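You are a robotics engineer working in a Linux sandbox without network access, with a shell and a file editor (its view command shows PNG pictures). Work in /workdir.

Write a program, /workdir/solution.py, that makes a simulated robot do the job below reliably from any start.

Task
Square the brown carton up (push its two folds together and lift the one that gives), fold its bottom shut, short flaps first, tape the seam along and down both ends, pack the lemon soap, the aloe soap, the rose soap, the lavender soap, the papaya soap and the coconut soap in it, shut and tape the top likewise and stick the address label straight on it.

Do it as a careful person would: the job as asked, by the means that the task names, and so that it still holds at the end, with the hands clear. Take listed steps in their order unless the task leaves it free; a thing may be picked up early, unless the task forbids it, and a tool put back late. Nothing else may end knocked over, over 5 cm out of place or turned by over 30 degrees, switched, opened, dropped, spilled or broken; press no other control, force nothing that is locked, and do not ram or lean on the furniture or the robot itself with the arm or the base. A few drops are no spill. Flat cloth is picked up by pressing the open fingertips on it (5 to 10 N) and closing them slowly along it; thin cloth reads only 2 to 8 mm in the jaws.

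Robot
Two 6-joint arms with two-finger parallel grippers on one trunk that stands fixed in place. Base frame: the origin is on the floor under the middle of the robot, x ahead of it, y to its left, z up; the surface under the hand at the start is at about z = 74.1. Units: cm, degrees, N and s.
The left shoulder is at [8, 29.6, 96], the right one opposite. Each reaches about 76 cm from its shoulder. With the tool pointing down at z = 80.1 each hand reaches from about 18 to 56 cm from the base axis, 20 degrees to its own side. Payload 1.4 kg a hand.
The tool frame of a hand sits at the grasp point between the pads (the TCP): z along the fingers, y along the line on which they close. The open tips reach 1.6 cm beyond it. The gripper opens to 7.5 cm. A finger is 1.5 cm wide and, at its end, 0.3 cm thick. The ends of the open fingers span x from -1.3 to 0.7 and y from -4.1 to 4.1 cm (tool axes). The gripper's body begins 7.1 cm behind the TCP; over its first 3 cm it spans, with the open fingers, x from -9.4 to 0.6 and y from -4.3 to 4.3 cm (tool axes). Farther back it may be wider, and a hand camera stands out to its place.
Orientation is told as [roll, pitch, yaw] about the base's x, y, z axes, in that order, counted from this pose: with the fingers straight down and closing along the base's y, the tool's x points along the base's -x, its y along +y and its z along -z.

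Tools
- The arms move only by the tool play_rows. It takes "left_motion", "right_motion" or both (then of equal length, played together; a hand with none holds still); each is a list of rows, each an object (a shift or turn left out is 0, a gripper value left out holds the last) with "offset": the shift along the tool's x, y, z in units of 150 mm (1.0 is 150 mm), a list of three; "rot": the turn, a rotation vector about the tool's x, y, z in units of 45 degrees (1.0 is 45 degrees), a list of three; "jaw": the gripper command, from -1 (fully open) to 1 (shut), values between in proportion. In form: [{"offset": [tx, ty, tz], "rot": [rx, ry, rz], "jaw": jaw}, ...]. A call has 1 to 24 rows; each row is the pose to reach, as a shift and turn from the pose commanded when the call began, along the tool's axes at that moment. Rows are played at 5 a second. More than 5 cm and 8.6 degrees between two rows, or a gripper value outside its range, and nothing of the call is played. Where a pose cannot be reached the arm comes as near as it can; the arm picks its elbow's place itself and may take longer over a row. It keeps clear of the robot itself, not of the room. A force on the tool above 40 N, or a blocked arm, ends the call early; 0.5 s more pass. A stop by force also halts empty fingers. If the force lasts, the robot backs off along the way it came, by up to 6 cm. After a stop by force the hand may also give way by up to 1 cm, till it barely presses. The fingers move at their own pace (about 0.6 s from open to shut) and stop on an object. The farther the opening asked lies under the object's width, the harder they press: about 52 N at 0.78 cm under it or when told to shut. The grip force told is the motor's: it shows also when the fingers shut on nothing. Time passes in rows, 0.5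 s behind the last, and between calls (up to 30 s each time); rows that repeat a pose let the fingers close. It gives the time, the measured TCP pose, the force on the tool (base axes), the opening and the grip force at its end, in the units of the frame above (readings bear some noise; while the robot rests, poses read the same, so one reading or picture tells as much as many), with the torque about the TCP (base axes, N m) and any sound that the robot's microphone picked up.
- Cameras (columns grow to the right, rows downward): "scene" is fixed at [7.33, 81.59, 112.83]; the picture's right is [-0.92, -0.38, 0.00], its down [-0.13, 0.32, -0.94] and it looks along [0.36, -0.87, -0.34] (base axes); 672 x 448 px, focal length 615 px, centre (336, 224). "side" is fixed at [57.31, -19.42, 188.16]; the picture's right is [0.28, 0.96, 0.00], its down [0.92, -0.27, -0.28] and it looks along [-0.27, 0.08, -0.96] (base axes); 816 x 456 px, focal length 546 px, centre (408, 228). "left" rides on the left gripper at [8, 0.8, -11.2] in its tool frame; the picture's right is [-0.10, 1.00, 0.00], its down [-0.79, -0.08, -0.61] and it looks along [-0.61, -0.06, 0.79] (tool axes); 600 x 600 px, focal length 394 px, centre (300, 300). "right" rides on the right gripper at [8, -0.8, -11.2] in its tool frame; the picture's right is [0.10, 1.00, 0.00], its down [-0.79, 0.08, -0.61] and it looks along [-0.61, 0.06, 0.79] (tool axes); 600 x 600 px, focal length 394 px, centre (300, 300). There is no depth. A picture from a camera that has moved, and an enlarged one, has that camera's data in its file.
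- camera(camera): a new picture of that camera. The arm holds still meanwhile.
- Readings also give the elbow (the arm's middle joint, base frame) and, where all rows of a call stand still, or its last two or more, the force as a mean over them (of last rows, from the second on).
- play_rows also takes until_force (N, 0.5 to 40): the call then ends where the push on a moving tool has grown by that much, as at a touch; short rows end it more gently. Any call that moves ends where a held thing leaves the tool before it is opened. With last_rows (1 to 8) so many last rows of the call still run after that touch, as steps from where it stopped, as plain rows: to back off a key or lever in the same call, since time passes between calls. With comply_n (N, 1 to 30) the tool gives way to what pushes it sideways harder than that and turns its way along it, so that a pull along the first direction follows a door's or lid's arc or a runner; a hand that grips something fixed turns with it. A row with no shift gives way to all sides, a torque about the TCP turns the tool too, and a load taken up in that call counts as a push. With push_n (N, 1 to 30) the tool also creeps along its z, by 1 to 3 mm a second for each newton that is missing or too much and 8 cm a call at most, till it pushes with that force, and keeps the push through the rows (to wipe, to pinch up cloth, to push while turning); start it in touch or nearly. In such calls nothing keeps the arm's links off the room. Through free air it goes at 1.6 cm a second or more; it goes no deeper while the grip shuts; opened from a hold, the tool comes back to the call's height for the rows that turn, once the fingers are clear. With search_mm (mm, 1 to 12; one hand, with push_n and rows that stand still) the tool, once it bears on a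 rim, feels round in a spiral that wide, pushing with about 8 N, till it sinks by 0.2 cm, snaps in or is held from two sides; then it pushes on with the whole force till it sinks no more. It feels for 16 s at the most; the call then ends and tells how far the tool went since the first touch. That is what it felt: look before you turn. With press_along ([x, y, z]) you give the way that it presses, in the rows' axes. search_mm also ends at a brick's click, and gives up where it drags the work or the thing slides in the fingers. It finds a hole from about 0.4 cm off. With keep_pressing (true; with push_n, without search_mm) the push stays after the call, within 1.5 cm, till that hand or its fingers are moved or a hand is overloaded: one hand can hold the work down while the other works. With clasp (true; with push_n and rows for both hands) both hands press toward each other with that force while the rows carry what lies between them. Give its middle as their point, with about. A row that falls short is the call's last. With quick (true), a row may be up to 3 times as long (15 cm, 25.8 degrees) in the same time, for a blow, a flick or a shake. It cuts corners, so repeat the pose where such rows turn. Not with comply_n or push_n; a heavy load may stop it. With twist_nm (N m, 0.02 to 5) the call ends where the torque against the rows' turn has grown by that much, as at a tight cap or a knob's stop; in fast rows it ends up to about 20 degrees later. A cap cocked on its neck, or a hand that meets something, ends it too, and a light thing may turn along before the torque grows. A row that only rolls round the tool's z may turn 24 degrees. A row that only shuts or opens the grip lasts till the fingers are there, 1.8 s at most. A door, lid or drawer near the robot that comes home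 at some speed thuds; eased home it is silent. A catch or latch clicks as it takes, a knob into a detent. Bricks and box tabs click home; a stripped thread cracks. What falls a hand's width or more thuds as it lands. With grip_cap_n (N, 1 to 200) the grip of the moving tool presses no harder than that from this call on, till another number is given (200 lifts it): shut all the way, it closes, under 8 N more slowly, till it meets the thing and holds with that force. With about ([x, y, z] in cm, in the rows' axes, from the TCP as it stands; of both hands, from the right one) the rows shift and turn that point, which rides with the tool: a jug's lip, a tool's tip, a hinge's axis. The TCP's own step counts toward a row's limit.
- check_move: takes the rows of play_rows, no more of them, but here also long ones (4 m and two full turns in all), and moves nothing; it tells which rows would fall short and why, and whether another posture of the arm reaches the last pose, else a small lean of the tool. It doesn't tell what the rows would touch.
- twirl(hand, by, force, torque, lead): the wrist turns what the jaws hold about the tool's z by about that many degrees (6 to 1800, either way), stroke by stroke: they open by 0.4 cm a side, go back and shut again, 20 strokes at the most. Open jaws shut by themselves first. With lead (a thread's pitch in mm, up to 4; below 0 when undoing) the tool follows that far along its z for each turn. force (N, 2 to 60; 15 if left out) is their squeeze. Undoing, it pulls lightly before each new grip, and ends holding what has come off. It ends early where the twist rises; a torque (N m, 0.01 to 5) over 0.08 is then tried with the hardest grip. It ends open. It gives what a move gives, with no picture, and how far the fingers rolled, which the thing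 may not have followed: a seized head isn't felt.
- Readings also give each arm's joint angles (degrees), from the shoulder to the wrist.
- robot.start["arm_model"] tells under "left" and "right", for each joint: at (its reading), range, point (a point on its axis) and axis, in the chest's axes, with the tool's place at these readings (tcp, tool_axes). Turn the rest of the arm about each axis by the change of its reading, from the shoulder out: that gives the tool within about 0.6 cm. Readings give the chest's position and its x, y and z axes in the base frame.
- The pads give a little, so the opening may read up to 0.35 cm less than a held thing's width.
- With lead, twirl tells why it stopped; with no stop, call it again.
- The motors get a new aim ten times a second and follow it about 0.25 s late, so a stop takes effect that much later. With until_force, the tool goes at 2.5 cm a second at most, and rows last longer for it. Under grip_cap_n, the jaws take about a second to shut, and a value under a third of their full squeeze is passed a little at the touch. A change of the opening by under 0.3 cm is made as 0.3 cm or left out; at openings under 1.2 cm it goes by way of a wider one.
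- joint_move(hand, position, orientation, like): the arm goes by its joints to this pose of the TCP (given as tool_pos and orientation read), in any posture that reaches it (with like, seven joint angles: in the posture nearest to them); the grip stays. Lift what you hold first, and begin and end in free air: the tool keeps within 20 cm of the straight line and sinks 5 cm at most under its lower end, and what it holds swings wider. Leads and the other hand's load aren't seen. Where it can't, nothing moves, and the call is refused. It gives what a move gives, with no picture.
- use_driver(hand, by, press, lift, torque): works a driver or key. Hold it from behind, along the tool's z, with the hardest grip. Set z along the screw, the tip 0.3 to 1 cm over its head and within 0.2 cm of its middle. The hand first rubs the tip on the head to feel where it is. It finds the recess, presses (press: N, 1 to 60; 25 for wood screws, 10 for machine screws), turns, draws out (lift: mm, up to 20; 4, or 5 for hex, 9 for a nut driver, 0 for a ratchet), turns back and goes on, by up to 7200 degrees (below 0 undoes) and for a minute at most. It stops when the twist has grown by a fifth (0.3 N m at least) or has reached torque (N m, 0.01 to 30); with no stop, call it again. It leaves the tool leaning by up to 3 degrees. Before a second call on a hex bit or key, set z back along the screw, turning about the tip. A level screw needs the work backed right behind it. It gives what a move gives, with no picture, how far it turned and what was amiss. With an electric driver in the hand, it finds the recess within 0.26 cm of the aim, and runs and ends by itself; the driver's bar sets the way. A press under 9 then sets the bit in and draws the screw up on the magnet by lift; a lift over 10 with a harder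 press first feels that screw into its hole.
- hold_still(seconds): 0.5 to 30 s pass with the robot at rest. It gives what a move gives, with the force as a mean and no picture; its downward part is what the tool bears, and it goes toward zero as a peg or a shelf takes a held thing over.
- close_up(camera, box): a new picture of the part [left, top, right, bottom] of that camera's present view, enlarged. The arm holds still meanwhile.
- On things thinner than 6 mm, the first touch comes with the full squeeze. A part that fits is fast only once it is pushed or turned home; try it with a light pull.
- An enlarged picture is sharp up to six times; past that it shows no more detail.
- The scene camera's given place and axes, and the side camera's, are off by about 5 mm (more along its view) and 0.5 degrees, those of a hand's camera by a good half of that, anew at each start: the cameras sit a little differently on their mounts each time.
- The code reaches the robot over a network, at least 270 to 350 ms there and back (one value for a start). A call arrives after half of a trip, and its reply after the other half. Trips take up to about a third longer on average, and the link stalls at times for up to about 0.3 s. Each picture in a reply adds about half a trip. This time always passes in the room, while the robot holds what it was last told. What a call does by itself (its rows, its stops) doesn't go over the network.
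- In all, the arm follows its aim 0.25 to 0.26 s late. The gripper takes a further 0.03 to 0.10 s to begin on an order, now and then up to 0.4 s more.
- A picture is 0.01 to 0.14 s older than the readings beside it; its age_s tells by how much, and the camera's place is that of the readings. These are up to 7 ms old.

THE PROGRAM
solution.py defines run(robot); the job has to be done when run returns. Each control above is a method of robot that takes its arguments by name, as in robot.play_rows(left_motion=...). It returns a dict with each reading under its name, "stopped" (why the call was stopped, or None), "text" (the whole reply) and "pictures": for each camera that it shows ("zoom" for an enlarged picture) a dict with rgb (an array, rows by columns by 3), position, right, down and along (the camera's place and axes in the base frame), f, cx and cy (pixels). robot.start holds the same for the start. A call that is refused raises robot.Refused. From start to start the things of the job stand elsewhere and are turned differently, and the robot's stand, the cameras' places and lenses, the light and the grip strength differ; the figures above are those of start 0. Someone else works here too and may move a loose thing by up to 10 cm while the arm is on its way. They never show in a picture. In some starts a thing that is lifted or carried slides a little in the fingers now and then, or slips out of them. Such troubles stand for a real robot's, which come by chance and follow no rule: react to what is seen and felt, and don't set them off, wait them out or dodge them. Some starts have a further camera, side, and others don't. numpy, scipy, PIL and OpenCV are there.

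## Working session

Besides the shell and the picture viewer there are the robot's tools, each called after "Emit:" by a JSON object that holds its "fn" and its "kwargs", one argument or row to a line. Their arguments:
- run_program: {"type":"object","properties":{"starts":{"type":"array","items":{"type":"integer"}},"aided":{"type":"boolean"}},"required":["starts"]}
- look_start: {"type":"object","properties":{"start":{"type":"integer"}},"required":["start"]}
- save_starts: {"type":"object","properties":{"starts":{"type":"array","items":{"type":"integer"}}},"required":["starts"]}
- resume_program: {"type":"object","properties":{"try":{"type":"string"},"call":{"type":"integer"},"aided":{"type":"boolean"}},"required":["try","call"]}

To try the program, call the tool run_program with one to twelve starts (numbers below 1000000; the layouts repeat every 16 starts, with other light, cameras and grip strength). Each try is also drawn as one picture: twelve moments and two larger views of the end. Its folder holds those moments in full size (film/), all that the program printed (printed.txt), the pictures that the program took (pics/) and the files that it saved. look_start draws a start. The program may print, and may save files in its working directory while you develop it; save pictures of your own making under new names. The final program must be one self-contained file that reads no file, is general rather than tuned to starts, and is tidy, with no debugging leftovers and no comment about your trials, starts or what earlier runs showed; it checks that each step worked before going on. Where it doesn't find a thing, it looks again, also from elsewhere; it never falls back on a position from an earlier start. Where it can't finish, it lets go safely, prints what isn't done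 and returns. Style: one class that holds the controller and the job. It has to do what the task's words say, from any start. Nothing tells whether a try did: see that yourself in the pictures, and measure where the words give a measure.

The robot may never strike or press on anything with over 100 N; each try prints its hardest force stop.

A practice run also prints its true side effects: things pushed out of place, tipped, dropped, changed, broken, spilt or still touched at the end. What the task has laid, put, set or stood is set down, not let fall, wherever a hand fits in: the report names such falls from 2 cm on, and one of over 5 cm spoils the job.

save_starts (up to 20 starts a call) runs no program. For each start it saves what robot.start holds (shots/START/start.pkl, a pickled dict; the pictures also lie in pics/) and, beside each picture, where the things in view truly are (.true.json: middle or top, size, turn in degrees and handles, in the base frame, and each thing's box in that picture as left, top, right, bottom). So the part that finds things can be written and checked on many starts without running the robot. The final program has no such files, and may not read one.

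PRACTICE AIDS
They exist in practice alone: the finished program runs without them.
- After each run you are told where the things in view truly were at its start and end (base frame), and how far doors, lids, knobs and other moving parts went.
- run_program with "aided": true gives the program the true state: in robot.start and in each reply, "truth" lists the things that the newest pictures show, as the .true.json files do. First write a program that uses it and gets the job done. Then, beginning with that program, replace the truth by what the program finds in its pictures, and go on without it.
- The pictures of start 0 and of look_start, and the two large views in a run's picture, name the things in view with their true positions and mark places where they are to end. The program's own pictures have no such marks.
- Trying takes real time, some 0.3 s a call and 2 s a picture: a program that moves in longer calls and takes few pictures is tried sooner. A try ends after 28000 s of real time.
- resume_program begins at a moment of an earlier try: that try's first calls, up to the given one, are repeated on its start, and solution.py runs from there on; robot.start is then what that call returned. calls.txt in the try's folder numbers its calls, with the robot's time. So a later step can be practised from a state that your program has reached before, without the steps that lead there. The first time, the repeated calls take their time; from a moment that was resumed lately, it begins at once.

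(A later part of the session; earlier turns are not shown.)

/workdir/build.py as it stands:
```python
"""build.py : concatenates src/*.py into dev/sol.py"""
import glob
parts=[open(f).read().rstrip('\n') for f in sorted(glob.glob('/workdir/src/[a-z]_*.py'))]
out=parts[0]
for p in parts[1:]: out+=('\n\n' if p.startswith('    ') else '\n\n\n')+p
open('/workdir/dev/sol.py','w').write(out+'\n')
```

```bash
cd /workdir && cat src/e_control.py dev/hook.py
```

```text
class Packer:
    """The controller and the job."""

    def __init__(self, robot):
        self.robot = robot
        self.fixed = {name: picture for name, picture in robot.start["pictures"].items() if name not in SIDE}
        self.errors = {camera: np.zeros(18) for camera in (*SIDE, *self.fixed)}
        self.reading, self.at, self.force, self.width = {}, {}, {}, {}
        self.read(robot.start)
        self.command, self.aim, self.astray = dict(self.reading), dict(self.at), set(SIDE)
        self.mount = {hand: inverse(self.reading[hand]) @ told_frame(robot.start["pictures"][hand]) for hand in SIDE}
        self.opening = {hand: WIDE_OPEN for hand in SIDE}
        self.load = {hand: NO_BALLS for hand in SIDE}
        self.table = None
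        self.carton, self.shear, self.flaps = None, 2.0, np.zeros((2, 4))
        self.furniture = {}

    # Talking to the robot. Readings and commands are as the motors have them; "at" and "aim" are the true poses.

    def call(self, name, **arguments):
        reply = getattr(self.robot, name)(**arguments)
        self.read(reply)
        return reply

    def read(self, reply):
        for hand in SIDE:
            if hand + "_tool_pos" in reply:
                axes = Rotation.from_euler("xyz", reply[hand + "_orientation"], degrees=True).as_matrix()
                self.reading[hand] = pose(reply[hand + "_tool_pos"], axes) @ DOWNWARD
                self.at[hand] = true_tool(hand, self.reading[hand], self.errors[hand])
                self.force[hand] = np.array(reply.get(hand + "_mean force", reply[hand + "_ft_force"]))
                self.width[hand] = reply[hand + "_gripper_width"]

    def play(self, paths, **options):
        """Plays one pose a row for each hand. Tells whether they got to the end."""
        for hand, path in paths.items():
            if arm_joints(hand, np.array(path))[1].min() < -10:
                raise RuntimeError(f"the {hand} arm can't reach that far")
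        for first in range(0, max(map(len, paths.values())), 24):
            parts = {hand: told_tool(hand, np.array(path[first:first + 24]), self.errors[hand]) for hand, path in paths.items()}
            motions = {}
            for hand, part in parts.items():
                steps = inverse(self.command[hand]) @ part
                jaw = 1 - 2 * self.opening[hand] / WIDE_OPEN
                motions[hand + "_motion"] = [{"offset": offset.tolist(), "rot": rot.tolist(), "jaw": float(jaw)}
                                             for offset, rot in zip(place(steps) / 15, rotvec(steps) / 45)]
            reply = self.call("play_rows", **motions, **options)
            short = re.findall(r"(left|right) hand out of reach\D*(\d+)", reply["text"])
            for hand, part in parts.items():
                self.note_command(hand, self.reading[hand] if reply["stopped"] else part[int(short[0][1]) - 1 if short else -1])
            if reply["stopped"] or short:
                self.astray.update(paths if reply["stopped"] else dict(short))
                return False
        return True

    def note_command(self, hand, tool):
        self.command[hand], self.aim[hand] = tool, true_tool(hand, tool, self.errors[hand])

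    def move(self, ways, step=2.5, bend=6.0, rest=0, **options):
        """Goes in straight lines through the poses given for each hand, by so many cm and degrees a row."""
        ways = {hand: [self.aim[hand], *np.reshape(way, (-1, 4, 4))] for hand, way in ways.items()}
        paths = {hand: [] for hand in ways}
        for leg in range(max(map(len, ways.values())) - 1):
            ends = {hand: (way + [way[-1]] * (leg + 1))[leg:leg + 2] for hand, way in ways.items()}
            rows = max(1, int(np.ceil(np.max([np.divide(apart(*pair), (step, bend)) for pair in ends.values()]))))
            for hand, pair in ends.items():
                paths[hand] += [blend(*pair, (row + 1) / rows) for row in range(rows)]
        return self.play({hand: path + path[-1:] * rest for hand, path in paths.items()}, **options)

    def settle(self, goals, within=0.25, most=3.0, tries=3):
        """Makes up for the arms' softness: aims beyond the goals, by so many cm at most, till the hands are there."""
        for _ in range(tries):
            aims = {}
            for hand, goal in goals.items():
                distance, angle = apart(goal, self.at[hand])
                if distance > within or angle > 6 * within:
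                    wanted, got, aimed = arm_joints(hand, np.array([goal, self.at[hand], self.aim[hand]]))[0]
                    beyond = arm_chain(hand, aimed + wanted - got)[0]
                    aims[hand] = blend(goal, beyond, min(1.0, most / max(apart(goal, beyond)[0], 0.01)))
            if not aims or not self.move(aims, step=1.0):
                break

    def anchor(self, hand):
        """Rows count from the commanded pose. This sets it anew, in free air, once it is in doubt."""
        if hand in self.astray:
            tool = self.reading[hand]
            angles = Rotation.from_matrix((tool @ DOWNWARD)[:3, :3]).as_euler("xyz", degrees=True)
            try:
                self.call("joint_move", hand=hand, position=place(tool).tolist(), orientation=angles.tolist())
            except self.robot.Refused:
                return
            self.note_command(hand, tool)
            self.astray.remove(hand)

    def grip(self, hand, opening):
        self.opening[hand] = opening
        self.play({hand: [self.aim[hand]] * 5})
        return self.width[hand]

    def wait(self, seconds):
        self.call("hold_still", seconds=seconds)

    # Keeping clear

    def room(self, *but):
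        """The blocks of all that stands about, besides the carton and the table."""
        return ROBOT_BLOCKS + [part for name, parts in self.furniture.items() if name not in but for part in parts]

    def panels(self, *but):
        return [part for name, part in carton_blocks(self.carton, self.shear, self.flaps).items() if name not in but]

    def top(self):
        return block(pose(), (0, 150), (-150, 150), (self.table - 30, self.table))

    def rest(self, hand):
        """Where a hand is out of the way."""
        return fingertip((30, 32 * SIDE[hand], 100), 20, 0, 0)

    def balls(self, hand, tool=None):
        joints = arm_joints(hand, self.at[hand] if tool is None else tool)[0]
        return arm_balls(hand, joints, self.opening[hand], self.load[hand])

    def risk(self, hand, tools, blocks, touched=(), other=None, clear=2.0):
        """How near each of some ways comes to joint stops, to blocks and to the other arm.

        The fingertips may meet the touched blocks. The other hand stays, unless its way is given.
        """
        margin = arm_joints(hand, tools)[1]
        centres, radii, depths = self.balls(hand, tools)
        lack = np.maximum(clear + radii - block_gaps(centres, blocks),
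                          np.minimum(clear, depths / 3 - 1.2) + radii - block_gaps(centres, touched))
        theirs, their_radii, _ = self.balls(OTHER[hand], other)
        squares = ((centres**2).sum(-1)[..., None] + (theirs**2).sum(-1)[..., None, :]
                   - 2 * centres @ np.swapaxes(theirs, -1, -2))
        between = (np.sqrt(np.abs(squares).astype(np.float32)) - their_radii.astype(np.float32)).min(-1)
        lack = np.maximum(np.maximum(lack, clear + 1 + radii - between), 0)
        short = np.maximum(12 - margin, 0)
        return (lack.max(-1)**2 + (lack**2).sum(-1) / 8 + (short / 5)**2 + 50 * (margin < 2)).sum(-1)

    def travel(self, hand, goal, opening=None, blocks=None):
        """Takes a hand through free air to a pose, round whatever is in the way."""
        blocks = self.room() + self.panels() + [self.top()] if blocks is None else blocks
        self.opening[hand] = self.opening[hand] if opening is None else opening
        self.anchor(hand)
        start, end = arm_joints(hand, np.array([self.aim[hand], goal]))[0]

        def way(detour, count):
            share = np.linspace(0, 1, count)[:, None]
            joints = (mix(start, end, share) + np.sin(np.pi * share) * vec(*detour[:6])
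                      + np.sin(2 * np.pi * share) * vec(*detour[6:]))
            low, high = np.minimum(start, end), np.maximum(start, end)
            limits = np.minimum(JOINT_RANGE[:, 0] + [4, 4, 30, 4, 8, 4], low), np.maximum(JOINT_RANGE[:, 1] - 8, high)
            return arm_chain(hand, np.clip(joints, *limits))[0]

        def cost(*detour):
            tools = way(detour, 22)
            length = norm(np.diff(place(tools), axis=-2)).sum(-1)
            return self.risk(hand, tools[:, 1:-1], blocks, clear=3) * (length + 10) / 50 + norm(vec(*detour))[:, 0] / 15

        detour = np.zeros(12)
        if cost(*detour[:, None, None])[0] > 1.5:
            detour = search(cost, [(-size, size) for size in (30, 40, 40, 45, 30, 30, 15, 20, 20, 20, 15, 15)], 80, 9)[0]
        tools = way(detour, 300)
        length, angle = apart(tools[:-1], tools[1:])
        rows = np.cumsum(np.maximum(length / 3.6, angle / 7.2))
        ends = np.searchsorted(rows, np.linspace(0, rows[-1], int(rows[-1]) + 2)[1:-1])
        if not self.play({hand: [*tools[ends + 1], goal]}):
            raise RuntimeError(f"the {hand} hand was stopped on its way")
"""dev subclass: logging, truth, resume"""
import os, sys, pickle, time, re, types
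exec(open('/workdir/build.py').read())
from sol import *
import sol
np.set_printoptions(precision=1, suppress=True, linewidth=200, legacy='1.25')
WN=['front','left','back','right']
class Dev(Packer):
    def __init__(s, robot, resume=None):
        s.n=0; s.truth={}; s.fresh={}; s.logf=open('log.txt','w'); s.dry=getattr(robot,'start').get('dry',False); s.cpu=time.process_time()
        for d in ('st','im'): os.makedirs(d,exist_ok=True)
        if resume:
            s.robot=robot; s.__dict__.update(pickle.load(open(f'/workdir/runs/{resume[0]}/st/{resume[1]}.pkl','rb'))); s.n=resume[1]
            s.fixed=pickle.load(open(f'/workdir/runs/{resume[0]}/st/fixed.pkl','rb'))
            if not s.dry: s.read(robot.start)
        else: super().__init__(robot)
        pickle.dump(s.fixed,open('st/fixed.pkl','wb'))
        s.cams={c:{k:(v if k!='rgb' else v.shape) for k,v in p.items()} for c,p in s.fixed.items()}
    def log(s,*a):
        print(*a,file=sys.stdout if s.dry else s.logf,flush=True)
    def read(s,r):
        super().read(r)
        if r.get('truth'):
            s.fresh={t['name']:t for t in r['truth']}; s.truth.update(s.fresh)
    def save(s):
        pickle.dump({k:v for k,v in s.__dict__.items() if k not in('robot','logf','dry','cpu','last','log','fixed')},open(f'st/{s.n}.pkl','wb'))
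    def where(s):
        f=sys._getframe(2); o=[]
        while f and len(o)<2:
            if f.f_code.co_name not in('call','play','move','<module>','<listcomp>','<dictcomp>'): o.append(f'{f.f_code.co_name}')
            f=f.f_back
        return '<'.join(o)
    def call(s,name,**kw):
        s.save(); r=super().call(name,**kw); s.n+=1; s.last=r
        if name not in('play_rows','camera','close_up'): s.log(f'#{s.n}',name,s.extra(r))
        return r
    def extra(s,r):
        return ' '.join(l for l in r['text'].split('\n') if not l.startswith(('left_','right_','chest','clock','left joints','right joints','stops so')))[:150]
    def play(s,paths,**kw):
        for h,p in paths.items():
            q,m=arm_joints(h,np.array(p))
            if m.min()<2: s.log('  !! margin',h,round(m.min(),1),q[m.argmin()])
        ok=super().play(paths,**kw); r=s.last
        if s.dry: s.at=dict(s.aim)
        o=f"#{s.n} t{r.get('clock',0):.0f} {s.where()}"
        for h in paths:
            o+=f" |{h[0].upper()} {place(s.at[h])}"+(f" q{arm_joints(h,s.at[h])[0].round()}" if s.dry else f" e{place(s.at[h])-place(s.aim[h])} F{s.force[h].round().astype(int)} w{s.width[h]:.1f}")
        s.log(re.sub(r'\[ +','[',re.sub(r' +',' ',o)),s.extra(r)); s.save()
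        return ok
    def true_carton(s,guess=None):
        """(pose, shear, flaps) fitted to the newest truth"""
        T=s.fresh; flaps=s.flaps.copy(); shear=s.shear; P={}
        for n,t in T.items():
            w=n.split()
            if n=='brown carton': P[FRONT]=t['centre']
            elif n.endswith(' wall'): P[WN.index(w[2])]=t['centre']; shear=180-t['now'] if w[2]=='back' else t['now']
            elif n.endswith(' flap'): k=(int(w[3]=='top'),WN.index(w[2])); P[k]=t['centre']; flaps[k]=t['now']
        M=carton_blocks(pose(),shear,flaps)
        if len(P)<3: return s.carton,shear,flaps
        a=np.array([place(M[k][0]) for k in P]); b=np.array(list(P.values()))
        R=Rotation.align_vectors(b-b.mean(0),a-a.mean(0))[0].as_matrix()
        return pose(b.mean(0)-R@a.mean(0),R),shear,flaps
    def describe(s,C,shear,flaps,known=None):
        f=lambda e:' '.join(f'{flaps[e][w]:.0f}' if known is None or f"brown carton {WN[w]} {('bottom','top')[e]} flap" in known else '?' for w in range(4))
        return f"C{place(C)} u{heading(C):.0f} z{C[2,:3]*57.3} sh{shear:.0f} bot[{f(0)}] top[{f(1)}]"
    def keep(s,p,cam,tag):
        name=f'im/{s.n:03d}_{cam}_{tag}'
        cv2.imwrite(name+'.png',p['rgb'][:,:,::-1])
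        pickle.dump(dict(cam={k:v for k,v in p.items() if k!='rgb' and np.size(v)<100},truth=s.fresh,at=dict(s.at),width=dict(s.width),carton=s.true_carton() if s.fresh else None),open(name+'.pkl','wb'))
    def shot(s,cam,at=None,radius=20,tag='',take=False):
        if s.dry: s.n+=1; return
        if cam in SIDE or radius is None: p=s.call('camera',camera=cam)['pictures'][cam]
        else:
            at=place(s.carton)+3*Z if at is None else at
            c=s.cams[cam]; d=np.asarray(at)-c['position']; z=d@c['along']
            u=c['cx']+c['f']*(d@c['right'])/z; v=c['cy']+c['f']*(d@c['down'])/z
            H,W=c['rgb'][:2]; h=min(c['f']*radius/z,H/2); w=h*W/H
            u=np.clip(u,w,W-w); v=np.clip(v,h,H-h)
            p=s.call('close_up',camera=cam,box=[int(u-w),int(v-h),int(u+w),int(v+h)])['pictures']['zoom']
        s.keep(p,cam,tag)
        if s.fresh:
            st=s.true_carton(); g=s.fresh.get('red tape gun')
            if take: s.carton,s.shear,s.flaps=st
            s.log(f'#{s.n} shot {cam} {tag}:',s.describe(*st,s.fresh) if st[0] is not None else '',f"G{g['centre']} y{g['yaw']} t{g['tilt']}" if g and g['tilt']>1 else '',*[f"{n}{t['centre']}{t.get('size','')}" for n,t in s.fresh.items() if 'tape' in n and 'gun' not in n])
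        s.save(); return p
    def true_gun(s):
        g=s.truth['red tape gun']
        if len(s.load['right'])==0: return pose(g['handles'][0],turn(z=g['yaw']))
        G=s.at['right']@inverse(s.grasp)
        if s.dry: return G
        G=pose(g['handles'][0],G)
        def res(w):
            T=G@turn(*w)
            return np.r_[(apply(T,(9.3,1.8,0))-g['centre'])/.05,(np.degrees(np.arccos(T[2,2]))-g['tilt'])/.3,wrap(heading(T)-g['yaw'])*norm(T[:2,0])/.3,w/10]
        return G@turn(*least_squares(res,np.zeros(3)).x)
    def furnish(s,start):
        import glob,json
        T={t['name']:t for f in glob.glob(f'/workdir/shots/{start%16}/pics/*.true.json') for t in json.load(open(f))['things']}
        fr=lambda n,d=0:pose((*T[n]['centre'][:2],s.table),turn(z=T[n]['yaw']+d))
        s.furniture['soaps']=[block(fr('soap board'),(-9.8,9.8),(-15.4,15.4),(0,4.3))]
        s.furniture['feeder']=[block(fr('address label',90),(-5.7,9),(-5,5),(0,8.7))]
        s.furniture['leaflet']=[block(fr('brown carton',90)@shift(24,-8)@turn(y=25),(0,3),(-22,22),(0,29))]
        s.gun=s.gun0=s.true_gun(); s.furniture['gun']=gun_blocks(s.gun)
```

```bash
cd /workdir && cat tmp/t_fit.py dev/vs.py; cat dev/dry.py; cat solution.py; cat last.sh
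```

```text
import sys; sys.path.insert(0,'/workdir/dev')
from vs import *
np.set_printoptions(precision=2)
def best(V,c,half,n):
    G=vec(*np.meshgrid(np.linspace(-half,half,7),np.linspace(-half,half,7)),0).reshape(-1,3)+c; V=[v for v in V if v.camera in SIDE]; out=[]; need=np.ones(len(G))
    cov=[(pick(v.free,project(v,G))>norm(G-place(v.frame)))*unit(place(v.frame)-G)[:,2] for v in V]
    for _ in range(n):
        k=int(np.argmax([c@need for c in cov])); out.append(V.pop(k)); need=need*(1-.6*cov.pop(k))
    return out
def err(T,U,per=360): d=inverse(U)@T; return np.r_[place(T)-place(U),wrap(heading(d),per)]
for i in map(int,sys.argv[1:]):
    V,sp,e,T=surveyed(i); L=layout(i); V=[upgrade(v) for v in V]; t=time.time()
    fr=lambda x,y,z,yaw: shift(x,y,z)@turn(z=yaw)
    x,q=fit(best(V,vec(40,-8,75),24,7),lambda *a:list(carton_blocks(lying(fr(*a)@shift(0,8),2),2,np.zeros((2,4))).values()),carton_marks(),(40,-8,74.5,0),[(20,58),(-30,14),(72,77.5),(-30,30)],3000)
    print(i,'carton',err(fr(*x)@shift(0,8),L.flat),round(q,2),round(time.time()-t),end=' '); z=x[2]; t=time.time()
    W=best(V,vec(42,-48,z+7),22,7)
    x,q=fit(W,lambda *a:[block(fr(*a),(-5.7,5.7),(-3.8,3.8),(-.1,0))],label_marks(),(44,-52,z+8.6,0),[(25,62),(-78,-28),(z+7.6,z+9.6),(-35,35)],6000)
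    print('label',err(fr(*x),L.label),round(q,2),end=' ')
    x,q=fit(W,lambda *a:gun_shape(fr(*a)@pose(-ROLL)),gun_marks(),(44,-40,z+4,0),[(25,62),(-70,-15),(z+3.5,z+4.5),(-60,60)],6000)
    print('gun',err(fr(*x)@pose(-ROLL),L.gun),round(q,2),round(time.time()-t)); t=time.time()
    W=best(V,vec(48,30,z+4),28,8); R=[]
    for n in SOAPS:
        x,q=fit(W,lambda x,y,h,yaw,w:[(fr(x,y,z+1.2+h/2,yaw),vec(.772*w,w/2,h/2))],soap_marks(n),(48,30,3,0,4.8),[(18,82),(0,62),(2.4,3.7),(-100,100),(4.2,5.5)],20000)
        R.append(np.r_[err(fr(x[0],x[1],z+1.2+x[2]/2,x[3]),L.soaps[n][0],180),x[4]-2*L.soaps[n][1][1],q])
    R=np.array(R); print('    soaps mean',R.mean(0),'max',abs(R).max(0)[:5],'q',R[:,5],round(time.time()-t),flush=True)
"""helpers to look at views offline"""
import sys,glob,pickle,time; sys.path.insert(0,'/workdir/dev')
from hook import *
def sheet(ims,cols,w,out='/workdir/tmp/m.png'):
    ims=[cv2.resize(i if i.ndim==3 else np.dstack([i]*3),(w,int(i.shape[0]*w/i.shape[1])),interpolation=cv2.INTER_AREA) for i in ims]; rows=[]
    for k in range(0,len(ims),cols):
        r=np.zeros((max(i.shape[0] for i in ims[k:k+cols]),cols*w,3),np.uint8)
        for j,i in enumerate(ims[k:k+cols]): r[:i.shape[0],j*w:j*w+w]=i
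        rows.append(r)
    cv2.imwrite(out,np.vstack(rows)[:,:,::-1])
def masked(v): return np.where(v.clear[...,None],v.rgb,v.rgb//2+np.uint8([0,0,60]))
import json
def layout(i):
    """true places of a layout"""
    i%=16
    T={t['name']:t for f in glob.glob(f'/workdir/shots/{i}/pics/*.true.json') for t in json.load(open(f))['things']}
    c=T['brown carton']; l=T['address label']; table=np.mean([c['centre'][2]-.18,c['foot_top_z'][0],l['centre'][2]-8.61])
    flat=pose((*c['centre'][:2],table),turn(z=c['yaw']+90)); label=pose(l['centre'],turn(z=l['yaw']+90))
    soaps={n:(pose(T[n+' soap']['centre'],turn(z=T[n+' soap']['yaw']+90)),np.array(T[n+' soap']['size'])[[1,0,2]]/2) for n in SOAPS}
    return SimpleNamespace(table=table,flat=flat,label=label,gun=label@shift(-11.02,12.18,-4.62),soaps=soaps)
def surveyed(i):
    return pickle.load(open(glob.glob(f'/workdir/runs/05[567]_start{i}/survey.pkl')[0],'rb'))
def ortho(v,frame,xs,ys,k=10):
    P=apply(frame,vec(*np.meshgrid(np.arange(xs[1],xs[0],-1/k),np.arange(ys[1],ys[0],-1/k),indexing='ij'),0)); u=project(v,P)
    return cv2.remap(v.rgb,u.astype(np.float32),None,cv2.INTER_LINEAR),pick(v.clear,u),-unit(P-place(v.frame))[...,2]
def upgrade(v):
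    v.free=np.minimum(np.where(v.clear,999,0),free_range(v,ROBOT_BLOCKS,NO_BALLS,[])).astype(np.float32); v.maps={}
    g=pick(v.rgb,vec(*np.meshgrid(np.arange(220,380,6),np.arange(470,590,6)))).reshape(-1,3).mean(0) if v.camera in SIDE else vec(1.06,1,.96); v.cast=g/g.mean(); return v
def draw(v,blocks,marks,im=None,col=(0,255,0),lines=False):
    im=v.rgb.copy() if im is None else im
    if lines: im[edge_map(v).min(-1)==0]=(0,0,255)
    P=np.array([apply(blocks[m[0]][0],m[1]*blocks[m[0]][1]) for m in marks]); seen,borne=agreement([v],blocks,marks,.3)
    for u,a,b in zip(project(v,P),seen,borne):
        if a>0: cv2.circle(im,tuple(int(round(x)) for x in u),3,col if b>.5*a else (255,0,0),-1)
    return im
"""dry.py START : run exp.py against a fake robot (commands are reached exactly); prints the log"""
import sys, os, json, glob, pickle, time, numpy as np
sys.path.insert(0,'/workdir/dev'); sys.dont_write_bytecode=True
os.makedirs('/workdir/tmp/dry',exist_ok=True); os.chdir('/workdir/tmp/dry')
from hook import *
def start(i):
    i%=16
    st=pickle.load(open(f'/workdir/shots/{i}/start.pkl','rb')); T={}
    for f in glob.glob(f'/workdir/shots/{i}/pics/*.true.json'):
        for t in json.load(open(f))['things']: T[t['name']]=t
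    l=T['address label']; yaw=l['yaw']+90
    T['red tape gun']=dict(name='red tape gun',yaw=yaw,tilt=0,centre=[0,0,0],handles=[apply(pose(l['centre'],turn(z=yaw)),(-11.2,12,-4.6)).tolist()])
    st['truth']=list(T.values()); st['dry']=True
    class R:
        start=st
        def __getattr__(s,n): return lambda **k: dict(text='',stopped=None)
    return R()
if __name__=='__main__':
    import exp
    for a in sys.argv[1:]:
        t=time.time(); exp.run(start(int(a))); print('start',a,'took',round(time.time()-t,1))
import sys; sys.path.insert(0,'/workdir/dev'); sys.dont_write_bytecode=True
def run(robot):
    import exp, shutil, traceback
    shutil.copy('/workdir/dev/exp.py','exp_copy.py')
    exp.run(robot)
#!/bin/bash
# last.sh COLS W [glob] : print logs of the newest run (all its starts), montage its shots into tmp/m.png
n=$(ls /workdir/runs | tail -1 | cut -d_ -f1)
for d in /workdir/runs/${n}_*; do echo $d; sed -E 's/ [a-z]+f=-?0(\.[0-9])?\b//g; s/ kw=[0-9.]+//' $d/log.txt | cut -c1-${CUT:-230} | grep -E "${G:-.}"; grep -A30 Traceback $d/printed.txt | tail -5; done
python3 /workdir/mont.py /workdir/tmp/m.png ${1:-3} ${2:-600} /workdir/runs/${n}_*/im/*${3}*.png
```

```bash
cd /workdir && cat src/h_flaps.py src/i_tape.py src/j_turn.py src/k_soaps.py
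```

```text
    # Flaps

    def plan_pinch(self, hand, end, wall, cartons, shears, angles, other=None):
        """The best grip on a flap, in the flap's frame, for taking it through these states of the carton."""
        flaps = self.flaps.tolist()
        flaps[end][wall] = angles
        panels = carton_blocks(cartons, shears, flaps)
        del panels[end, wall]
        frames = cartons @ flap_frame(wall, end, angles, shears)

        def grasp(along, lean, flip):
            return shift(along, -BOARD / 2, 6.2) @ turn(y=180 + lean) @ turn(z=180 * (flip > 0))

        def cost(along, lean, flip):
            tools = frames @ grasp(along, lean, flip)
            above = frames[0] @ shift(z=5) @ grasp(along, lean, flip)
            return (self.risk(hand, tools, self.room(), list(panels.values()), other)
                    + self.risk(hand, above, self.room()) + np.abs(lean[:, 0]) / 60)

        values, risk = search(cost, [(3 - half_span(wall), half_span(wall) - 3), (-40, 40), (-1, 1)])
        self.log('pinch', wall, values, round(risk, 1))
        return grasp(*values)

    def take_flap(self, hand, end, wall, grasp):
        frame = self.carton @ flap_frame(wall, end, self.flaps[end, wall], self.shear)
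        self.travel(hand, frame @ shift(z=5) @ grasp, 6)
        self.move({hand: frame @ grasp}, step=1.5)
        self.settle({hand: frame @ grasp}, within=0.5, tries=1)
        return self.grip(hand, 0) > 0.12

    def leave_flap(self, hand):
        self.aim[hand] = self.at[hand]
        self.grip(hand, 4)
        self.move({hand: shift(z=2) @ self.aim[hand] @ shift(z=-5)})

    def share_out(self, walls):
        """Which hand takes which of two opposite walls."""
        leftward = [place(self.carton @ wall_frame(wall))[1] for wall in walls]
        return {"left": walls[np.argmax(leftward)], "right": walls[np.argmin(leftward)]}

    def plan_folds(self, end, walls, track, along=4):
        """The ways on which both hands bend two flaps in. The track's points lie inward and up from the creases."""
        inward, up = np.array(track, float).T
        flaps = self.flaps.tolist()
        for wall in walls.values():
            flaps[end][wall] = np.maximum(atan2d(inward, up) + 7, self.flaps[end, wall])
        share = np.linspace(0, 1, len(track))
        ways, alongs = {}, (-along, along)
        for hand in ("right", "left"):
            panels = carton_blocks(self.carton, self.shear, flaps)
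            touched = [panels.pop((end, wall)) for wall in walls.values()]
            crease = self.carton @ flap_frame(walls[hand], end, 0, self.shear)
            faces = (self.carton @ flap_frame(walls[hand], end, flaps[end][walls[hand]], self.shear))[:, :3, 1]
            middle = half_span(walls[hand] + 1)
            blocks = self.room() + list(panels.values())
            if not ways:
                blocks.append(block(crease, (-4, 4), (middle + 1, middle + 9), (0, 22)))
            reach = place(self.carton) - vec(6, 30 * SIDE[hand], 0)

            def way(along, *values):
                lean_x, lean_y, yaw = (mix(a, a + b, share) for a, b in zip(values[:3], values[3:]))
                return fingertip(apply(crease, vec(along, inward, up)), lean_x, lean_y, atan2d(reach[1], reach[0]) + yaw)

            def cost(*values):
                tools = way(*values)
                risk = self.risk(hand, tools, blocks, touched, ways.get(OTHER[hand], self.rest(OTHER[hand])), 1.5)
                glancing = np.maximum(0.35 - (tools[..., :3, 2] * faces).sum(-1), 0).max(-1)
                return risk + 20 * glancing + norm(vec(*values[4:]))[:, 0] / 30 + np.abs(values[0][:, 0]) / 10

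            values, risk = search(cost, [alongs] + [(-size, size) for size in (45, 45, 105, 25, 25, 15)])
            self.log('fold', hand, values, round(risk, 1))
            ways[hand], alongs = way(*values), (-values[0], -values[0])
        return ways

    def push(self, end, walls, ways):
        """Moves both hands along ways while they push as hard as the flaps will push back."""
        aims = {}
        for hand, wall in walls.items():
            crease = self.carton @ flap_frame(wall, end, 0, self.shear)
            _, inward, up = apply(inverse(crease) @ ways[hand], TIP).T
            angle = atan2d(inward, up) + 5
            force = np.interp(angle, [20, 40, 150], [0, 1.6, 3]) * half_span(wall) / np.hypot(inward, up)
            aims[hand] = pressing(hand, ways[hand], vec(0, force * cosd(angle), -force * sind(angle)) @ crease[:3, :3].T)
        return self.move(aims, step=1.2)

    def crease_short_flaps(self, end, hold=15):
        self.opening.update(left=0, right=0)
        walls = self.share_out((LEFT, RIGHT))
        track = [(1, 10), (1, 6), (3.5, 5), (5, 2.5), (5, 0), (4.5, -2), (3.5, -3.5), (2, -4.5)]
        ways = self.plan_folds(end, walls, track)
        for hand in ("right", "left"):
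            self.travel(hand, ways[hand][0])
        self.push(end, walls, ways)
        self.shot('scene', tag='bent')
        self.wait(hold)
        self.move({hand: [*way[:3:-1], shift(z=9) @ way[3]] for hand, way in ways.items()})
        self.flaps[end, [LEFT, RIGHT]] = 80
        self.wait(1)
        self.shot('side', tag='free', take=True)

    def bend_flap(self, hand, end, wall, angle, hold=3):
        self.opening[hand] = 0
        first = self.flaps[end, wall]
        grasp = self.plan_pinch(hand, end, wall, self.carton, self.shear, np.linspace(first, angle, 5))
        self.take_flap(hand, end, wall, grasp)
        self.move({hand: self.carton @ flap_frame(wall, end, np.linspace(first, angle, 13), self.shear) @ grasp}, bend=7.5)
        self.shot('scene', tag='bent')
        self.wait(hold)
        self.flaps[end, wall] = 0.57 * angle
        self.move({hand: self.carton @ flap_frame(wall, end, np.linspace(angle, 0.57 * angle, 6), self.shear) @ grasp})
        self.leave_flap(hand)
        self.shot('side', tag='free', take=True)

    def crease_long_flaps(self, end, hold=10):
        self.opening.update(left=0, right=0)
        walls = self.share_out((FRONT, BACK))
        ways = self.plan_folds(end, walls, [(1, 10), (1, 6), (3.5, 5), (5, 2.5), (5.5, 0)], 6)
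        self.travel("left", ways["left"][0])
        self.travel("right", ways["right"][0])
        self.push(end, walls, ways)
        self.shot('scene', tag='bent')
        self.wait(hold)
        self.move({hand: shift(z=8) @ way[3] for hand, way in ways.items()})
        self.flaps[end, [FRONT, BACK]] = 55
        self.shot('side', tag='free', take=True)

    def seam(self, end):
        """A frame in the middle of the shut flaps' outside: x along the seam to the left, z up."""
        frame = self.carton @ turn(y=180 * (end == BOTTOM)) @ shift(z=HALF_HEIGHT + BOARD)
        return frame @ turn(z=180 * (frame[1, 0] < 0))

    def hold_flaps(self, end, along=4, lean=45, force=15):
        """The open left hand presses both long flaps down."""
        seam = self.seam(end)
        tool = seam @ fingertip((along, 0, 0.5), -lean, 0, 180)
        self.travel("left", shift(z=7) @ tool, WIDE_OPEN)
        self.settle({"left": shift(z=7) @ tool})
        self.move({"left": [shift(z=3) @ tool, pressing("left", tool, -force * Z)]}, step=1.2)
        self.flaps[end] = 90
        return tool
    # The tape gun

    def take_gun(self, grasp):
        tool = self.gun @ grasp
        self.travel("right", shift(z=8) @ tool, 6)
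        self.move({"right": tool}, step=1.5)
        self.settle({"right": tool})
        self.grip("right", 0)
        self.grasp = grasp
        self.load["right"] = np.c_[apply(inverse(grasp), GUN_BALLS[:, :3]), GUN_BALLS[:, 3]]
        del self.furniture["gun"]

    def bearing(self, guns, force=(0, 0, 0)):
        """The commands that hold the gun at these poses while its roller presses with a force."""
        tools = guns @ self.grasp
        lifted = pressing("right", tools, GUN_WEIGHT * Z, apply(inverse(self.grasp), ROLL - vec(1, 1, 0)))
        pressed = pressing("right", tools, force, apply(inverse(self.grasp), ROLLER))
        return arm_chain("right", sum(sign * arm_joints("right", poses)[0] for sign, poses in ((1, lifted), (1, pressed), (-1, tools))))[0]

    def lay_gun(self, gun):
        self.move({"right": self.bearing(shift(z=2.5) @ gun)})
        self.move({"right": [self.bearing(gun), gun @ self.grasp]}, step=0.8)
        self.gun = self.at["right"] @ inverse(self.grasp)
        self.aim["right"] = self.at["right"]
        self.grip("right", 6)
        self.move({"right": shift(z=8) @ self.aim["right"]})
        self.load["right"] = NO_BALLS
        self.furniture["gun"] = gun_blocks(self.gun)

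    def turn_gun(self, goal):
        self.take_gun(gun_grasp(2, 15))
        self.move({"right": self.bearing(shift(z=2.5) @ self.gun)}, step=1.2)
        self.lay_gun(goal)

    @staticmethod
    def rolling(seam, along, up, slope):
        """The gun's pose with the roller's axis at a place of the seam's plane and the handle at a slope."""
        return seam @ shift(along, 0, up) @ turn(y=180 - np.asarray(slope)) @ turn(x=-90) @ pose(-ROLLER)
    # Turning the taped carton over

    def plan_clasp(self, cartons):
        """Each hand's pose on its end wall, in the carton's frame, for carrying it through these poses."""
        panels = list(carton_blocks(cartons, 90, self.flaps).values())
        grasps = {}
        for hand, wall in self.share_out((LEFT, RIGHT)).items():
            def grasp(phase, lean, flip):
                return (wall_frame(wall) @ shift(0, -BOARD - 0.2, 1) @ turn(y=phase) @ turn(x=lean - 90)
                        @ turn(z=180 * (flip > 0)) @ pose(-TIP))

            def cost(*values):
                return self.risk(hand, cartons @ grasp(*values), self.room() + [self.top()], panels,
                                 self.rest(OTHER[hand])) + np.abs(values[1][:, 0] - 45) / 30

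            values, risk = search(cost, [(-180, 180), (15, 65), (-1, 1)])
            self.log('clasp', hand, values, round(risk, 1))
            grasps[hand] = grasp(*values)
        return grasps

    def on_table(self, centre, axes):
        """The pose in which the carton, turned so, touches the table with its bulk over a point."""
        corners = vec(*np.meshgrid((-1, 1), (-1, 1), (-1, 1))).reshape(8, 3)
        points = np.concatenate([apply(middle, corners * half) for middle, half in
                                 carton_blocks(pose(axes=axes), self.shear, self.flaps).values()])
        low, high = points.min(0), points.max(0)
        return pose((*(centre[:2] - (low + high)[:2] / 2), self.table - low[2]), axes)

    def roll_over(self, angle, centre, yaw, force=7):
        """Both hands clasp the carton by its ends, roll it about its length and set it down."""
        first = apply(self.carton, FLAP / 2 * Z)
        swivel = wrap(yaw - heading(self.carton), 180)
        cartons = np.array([self.on_table(mix(first, vec(*centre, 0), share),
                                          turn(z=swivel * share) @ self.carton @ turn(x=angle * share))
                            for share in np.linspace(0, 1, 10)])
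        cartons = np.array([cartons[0], *(shift(z=2.5) @ cartons), cartons[-1]])
        self.opening.update(left=0, right=0)
        grasps = self.plan_clasp(cartons)
        inward = {hand: (cartons @ wall_frame(wall))[:, :3, 1] for hand, wall in self.share_out((LEFT, RIGHT)).items()}

        def beside(index, gap):
            return {hand: pose(-gap * inward[hand][index]) @ cartons[index] @ grasps[hand] for hand in SIDE}

        for hand, tool in beside(0, 3).items():
            self.travel(hand, tool)
        self.move(beside(0, 1.2))
        self.settle(beside(0, 1.2))
        self.shot('scene', tag='beside')
        aims = {hand: pressing(hand, cartons @ grasps[hand], force * inward[hand]) for hand in SIDE}
        self.move({hand: way[0] for hand, way in aims.items()}, step=0.7)
        self.shot('scene', tag='clasp')
        self.move({hand: way[1:6] for hand, way in aims.items()}, step=1.5, bend=4)
        self.shot('scene', tag='half')
        self.move({hand: way[6:-1] for hand, way in aims.items()}, step=1.5, bend=4)
        self.shot('scene', tag='over')
        self.move({hand: shift(z=-0.7) @ way[-1] for hand, way in aims.items()}, step=0.7)
        self.move(beside(-1, 3), step=1)
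        self.carton = cartons[-1]
        self.shot('scene', tag='free', take=True)
    # Soaps

    def plan_carry(self, name, goal, blocks):
        """The best grip on a soap for taking it to a goal, the tool's pose there, and their risk."""
        soap, half = self.furniture[name][0]
        board = block(soap, (-20, 20), (-20, 20), (-9, -half[2]))

        def ends(along, lean, side, flip, pitch, roll, turned):
            grasp = turn(z=180 * (flip > 0)) @ fingertip(vec(along, 0, 1 - half[2] + np.abs(lean) / 60), lean, 0, 0)
            tilted = goal @ shift(z=half[0] * np.abs(sind(pitch)) + half[1] * np.abs(sind(roll))) @ turn(roll, pitch)
            return soap @ turn(x=side) @ grasp, tilted @ turn(z=180 * (turned > 0)) @ grasp

        def cost(*values):
            pick, put = ends(*values)
            lifts = shift(z=np.array([0, 7]))
            sizes = np.abs(vec(*values))[:, 0]
            return (self.risk("left", lifts @ pick, self.room(*SOAPS) + self.panels(), [board] + self.room(name), clear=1.5)
                    + self.risk("left", lifts @ put, blocks, clear=1.5) + (sizes / [4, 25, 10, 99, 9, 14, 99]).__pow__(2).sum(-1))

        bounds = [(-size, size) for size in (half[0] - 1.5, 42, 15, 1, 15, 12, 1)]
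        values, risk = search(cost, bounds, 300)
        self.log('carry', name, values, round(risk, 1))
        return *ends(*values), risk

    def pack(self, name, slot):
        soap, half = self.furniture[name][0]
        floor = self.carton @ turn(z=180 * (self.carton[1, 0] < 0)) @ shift(z=BOARD - HALF_HEIGHT)
        row, column = divmod(slot, 2)
        along = (half[0] + 1.2 - LENGTH / 2, 3 * half[0] + 1.9 - LENGTH / 2, 1.5 - half[0])[row]
        goal = floor @ shift(along, (half[1] + 0.9) * (2 * column - 1), half[2] * (1, 1, 3)[row])
        self.opening["left"] = 2 * half[1]
        pick, put, risk = self.plan_carry(name, goal, self.room(*SOAPS) + self.panels())
        self.travel("left", shift(z=7) @ pick, WIDE_OPEN)
        self.settle({"left": shift(z=7) @ pick}, tries=1)
        self.move({"left": shift(z=-7) @ self.aim["left"]}, step=1.5)
        self.settle({"left": pick}, tries=1)
        self.grip("left", 0)
        del self.furniture[name]
        self.move({"left": shift(z=7) @ pick})
        self.load["left"] = np.c_[apply(inverse(pick) @ soap, vec([-2, 2], 0, 0)), [2.8, 2.8]]
        self.travel("left", shift(z=7) @ put)
        self.settle({"left": shift(z=7) @ put}, tries=1)
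        self.shot('left')
        self.move({"left": shift(z=-7) @ self.aim["left"]}, step=1.2)
        self.settle({"left": put}, tries=1)
        self.shot('scene')
        self.grip("left", 2 * half[1] + 0.8)
        self.load["left"] = NO_BALLS
        self.move({"left": shift(z=7) @ put})
        self.shot('left', take=True)
```

```bash
cd /workdir && cat dev/steps.py; for r in 036 037 038 039; do echo "== $r"; cat runs/${r}_start9/exp_copy.py; done
```

```text
from base import *
TIP=vec(-0.3,0,1.6)
def front(s):
    c=s.truth['brown carton']
    return pose((c['centre'][0],c['centre'][1],s.mem['zt']),rot(Z,c['yaw']+90))
def square(s,hold=7,shift=9):
    s.mem['zt']=s.truth['brown carton']['foot_top_z'][0]
    F=front(s)
    def tip(h,p,roll,f=(0,0,0)):
        A=rot(X,roll)@rot(Y,-10)@DOWNWARD
        return pressing(h,F@pose(vec(*p)-A@TIP,A),F[:3,:3]@vec(*f),TIP)
    mid=apply(F,(0,-8,6))
    s.move(left=[tip('left',(0,12.8,12),-20),tip('left',(0,12.8,2.5),-28)],right=[tip('right',(0,-28.6,12),-8),tip('right',(0,-28.6,2.5),-8)],jaw={'left':0,'right':0})
    s.move(left=tip('left',(0,12.8,-.3),-28,(0,0,-4)),right=tip('right',(0,-28.6,-.3),-8,(0,0,-3)),step=.5)
    s.move(left=[tip('left',(0,11.3,0),-28,(0,-f,-6)) for f in (4,24)],right=[tip('right',(0,-27.5,0),-8,(0,f,-2)) for f in (4,24)],step=.8,turn=3)
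    s.move(right=[tip('right',(0,-27.3,3),r,(0,24,0)) for r in (-12,10,-8)],step=.8,turn=2.5)
    def at(t):
        I=lambda a,b: np.interp(t,a,b)
        sh=I([50,95],[0,shift]); f=I([15,35,50,90,115],[24,9,5,3.5,5])
        r=I([45,90],[16,13.5])
        return (tip('left',(0,I([20,60,115],[11.3,11.4,12.2])-sh,I([35,50],[0,1.2])),I([70,112],[-28,-52]),(0,-f,I([20,45],[-6,0]))),
                tip('right',(0,-11.5-sh-r*cosd(t),r*sind(t)+I([60,120],[-.7,.6])),I([25,90],[-8,22]),(0,f,I([20,90,115],[0,0,-3]))))
    def arc(a,b,**k):
        l,r=zip(*[at(t) for t in np.linspace(a,b,int((b-a)/5)+2)]); s.move(left=l,right=r,**k)
    s.shot('scene',mid,18,'pop')
    arc(12,115,step=1.5); s.shot('scene',mid,18,'115')
    def over(t,f,down):
        return tip('right',(0,-11-shift-13.5*cosd(t)-.5*sind(t),0.4+13.5*sind(t)-.5*cosd(t)),22,(0,f,-down))
    s.move(right=over(117,3,7),step=1)
    s.move(left=[tip('left',(0,17-shift,3.5),-52),tip('left',(0,28-shift,13),-30)],step=3)
    s.move(right=[over(125,2.5,9),over(137,2,10)],step=1)
    s.wait(hold); s.shot('scene',mid,18,'held')
    s.move(right=[over(130,2,6),over(115,1,2),over(100,0,0),over(80,0,0)],step=1.5)
    s.shot('scene',mid,18,'free')
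def tool_at(p,z,y):
    z=unit(z); y=unit(y-(y@z)*z)
    return pose(p,np.c_[np.cross(y,z),y,z])
def stand(s,B0,goal,az,slant=18,a=38):
    zt=s.mem['zt']
    G=tool_at((3,8.2,-10.8),vec(-sind(a),0,cosd(a)),Y)
    def held(B,bend): return B@turn_about((0,8,-5),X,bend)@G
    g=held(B0,slant)
    s.swing(left=shifted(g@pose((0,0,-6)),(0,0,6)),right=pose((30,-32,zt+22),tool_axes(0,10)),jaw={'left':7.5})
    s.move(left=[shifted(g@pose((0,0,-6)),(0,0,-1.7)),shifted(g,(0,0,-1.7))],step=1.5)
    s.shot('scene',B0[:3,3],22,'at')
    s.move(left=g,step=.6,rest=3,jaw={'left':0})
    s.shot('scene',B0[:3,3],22,'grip')
    B1=pose((*goal,zt+13.1),rot(Z,az)@rot(Y,180))
    y0=atan2d(B0[1,0],B0[0,0]); y1=y0+wrap(az+180-y0)
    def at(t,k,clear):
        A=rot(Z,y0+k*(y1-y0)-90)@rot(Y,t)@np.c_[Y,Z,X]
        return pose((*(B0[:2,3]+min(1,t/50)*(B1[:2,3]-B0[:2,3])),zt+8.3*cosd(t)+13.1*sind(t)+clear),A)
    s.move(left=[held(at(t,(t/78)**2,min(1.5,t/10)),np.interp(t,[0,78],[slant,12])) for t in np.linspace(6,78,13)])
    s.shot('scene',B1[:3,3],22,'hang')
    s.move(left=[held(at(t,1,0),90-t) for t in (78,84,90)],step=.7,rest=1)
    s.shot('scene',B1[:3,3],22,'down')
    s.grip(left=4)
    s.move(left=shifted(s.cmd['left']@pose((0,0,-4)),(0,0,4)))
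    s.shot('scene',B1[:3,3],22,'free')
def finger(h,S,p,lx,ly,yaw,f=None):
    """tip at p in frame S, fingers leaning lx toward +x and ly toward +y, hand yawed"""
    A=from_rotvec((ly,-lx,0))@rot(Z,yaw)@DOWNWARD
    T=S@pose(vec(*p)-A@TIP,A)
    return T if f is None else pressing(h,T,S[:3,:3]@vec(*f),TIP)
== 036
from hook import *
def run(robot):
    s=Dev(robot,('031_start9',27))
    s.fresh=pickle.load(open('/workdir/runs/031_start9/st/27.pkl','rb'))['fresh']
    s.carton,s.shear,s.flaps=s.true_carton(); s.log(s.describe(s.carton,s.shear,s.flaps))
    held=inverse(s.carton@flap_frame(BACK,BOTTOM,0,s.shear))@s.at['left']
    L=lambda sh:s.carton@flap_frame(BACK,BOTTOM,0,sh)@held
    s.carton=pose((36,-5,s.table+13.1),turn(z=-27)@s.carton)
    s.move({'left':[shift(z=3)@s.aim['left'],shift(z=3)@L(s.shear),L(s.shear)]}); s.settle({'left':L(s.shear)},tries=1); s.shot('scene',take=True)
    held=inverse(s.carton@flap_frame(BACK,BOTTOM,0,s.shear))@s.at['left']
    park=fingertip((30,30,s.table+26),20,0,0)
    sh=np.array([s.shear,110,135,90,90,90]); an=np.array([0,0,0,0,30,55]); o=L(sh); o[4:]=park
    s.opening['right']=0
    g=s.plan_pinch('right',BOTTOM,RIGHT,s.carton,sh,an,o)
    R=lambda sh,a,w=RIGHT:s.carton@flap_frame(w,BOTTOM,a,sh)@g
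    s.take_flap('right',BOTTOM,RIGHT,g); s.shot('scene',tag='pinched')
    sh=np.linspace(s.shear,140,12); s.move({'left':L(sh),'right':R(sh,0)}); s.shot('side',tag='135'); s.wait(5)
    sh=np.linspace(140,90,12); s.move({'left':L(sh),'right':R(sh,0)}); s.shear=90
    s.leave_flap('left'); s.travel('left',park); s.shot('scene',tag='90')
    s.move({'right':R(90,np.linspace(0,55,11))}); s.shot('scene',tag='55'); s.wait(3)
    s.move({'right':R(90,np.linspace(55,32,5))}); s.leave_flap('right'); s.flaps[0,RIGHT]=32; s.shot('side',tag='free',take=True)
    s.opening['right']=0
    g=s.plan_pinch('right',BOTTOM,LEFT,s.carton,90,np.array([0,30,55]))
    s.take_flap('right',BOTTOM,LEFT,g)
    s.move({'right':R(s.shear,np.linspace(0,55,11),LEFT)}); s.shot('scene',tag='55'); s.wait(3)
    s.move({'right':R(s.shear,np.linspace(55,32,5),LEFT)}); s.leave_flap('right'); s.flaps[0,LEFT]=32; s.shot('side',tag='free',take=True)
    s.crease_short_flap('right',BOTTOM,LEFT)
    if s.dry: s.flaps[0,1]=85
    s.crease_short_flap('right',BOTTOM,RIGHT,hold=20)
== 037
from hook import *
def run(robot):
    s=Dev(robot,('036_start9',60))
    s.crease_short_flaps(BOTTOM)
    s.crease_long_flaps(BOTTOM)
== 038
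from hook import *
def run(robot):
    s=Dev(robot,('037_start9',69))
    s.travel('right',s.rest('right'))
    s.bend_flap('left',BOTTOM,FRONT,60)
    s.bend_flap('left',BOTTOM,BACK,60)
    s.crease_long_flaps(BOTTOM)
== 039
from hook import *
def run(robot):
    s=Dev(robot,('038_start9',97)); s.furnish(9)
    s.crease_long_flaps(BOTTOM)
    s.turn_gun(s.gun@shift(1.1,-7.1)@turn(z=60)); s.shot('scene',place(s.gun),25); 
    if not s.dry: s.log(place(s.gun),heading(s.gun)); s.gun=s.true_gun(); s.log(place(s.gun),heading(s.gun))
    s.hold=s.hold_flaps(BOTTOM); s.shot('scene',take=True)
    s.take_gun(gun_grasp(4,10,True))
    s.move({'right':s.bearing(shift(z=12)@s.gun)},step=1.5); s.shot('scene',place(s.gun)+12*Z,25)
```

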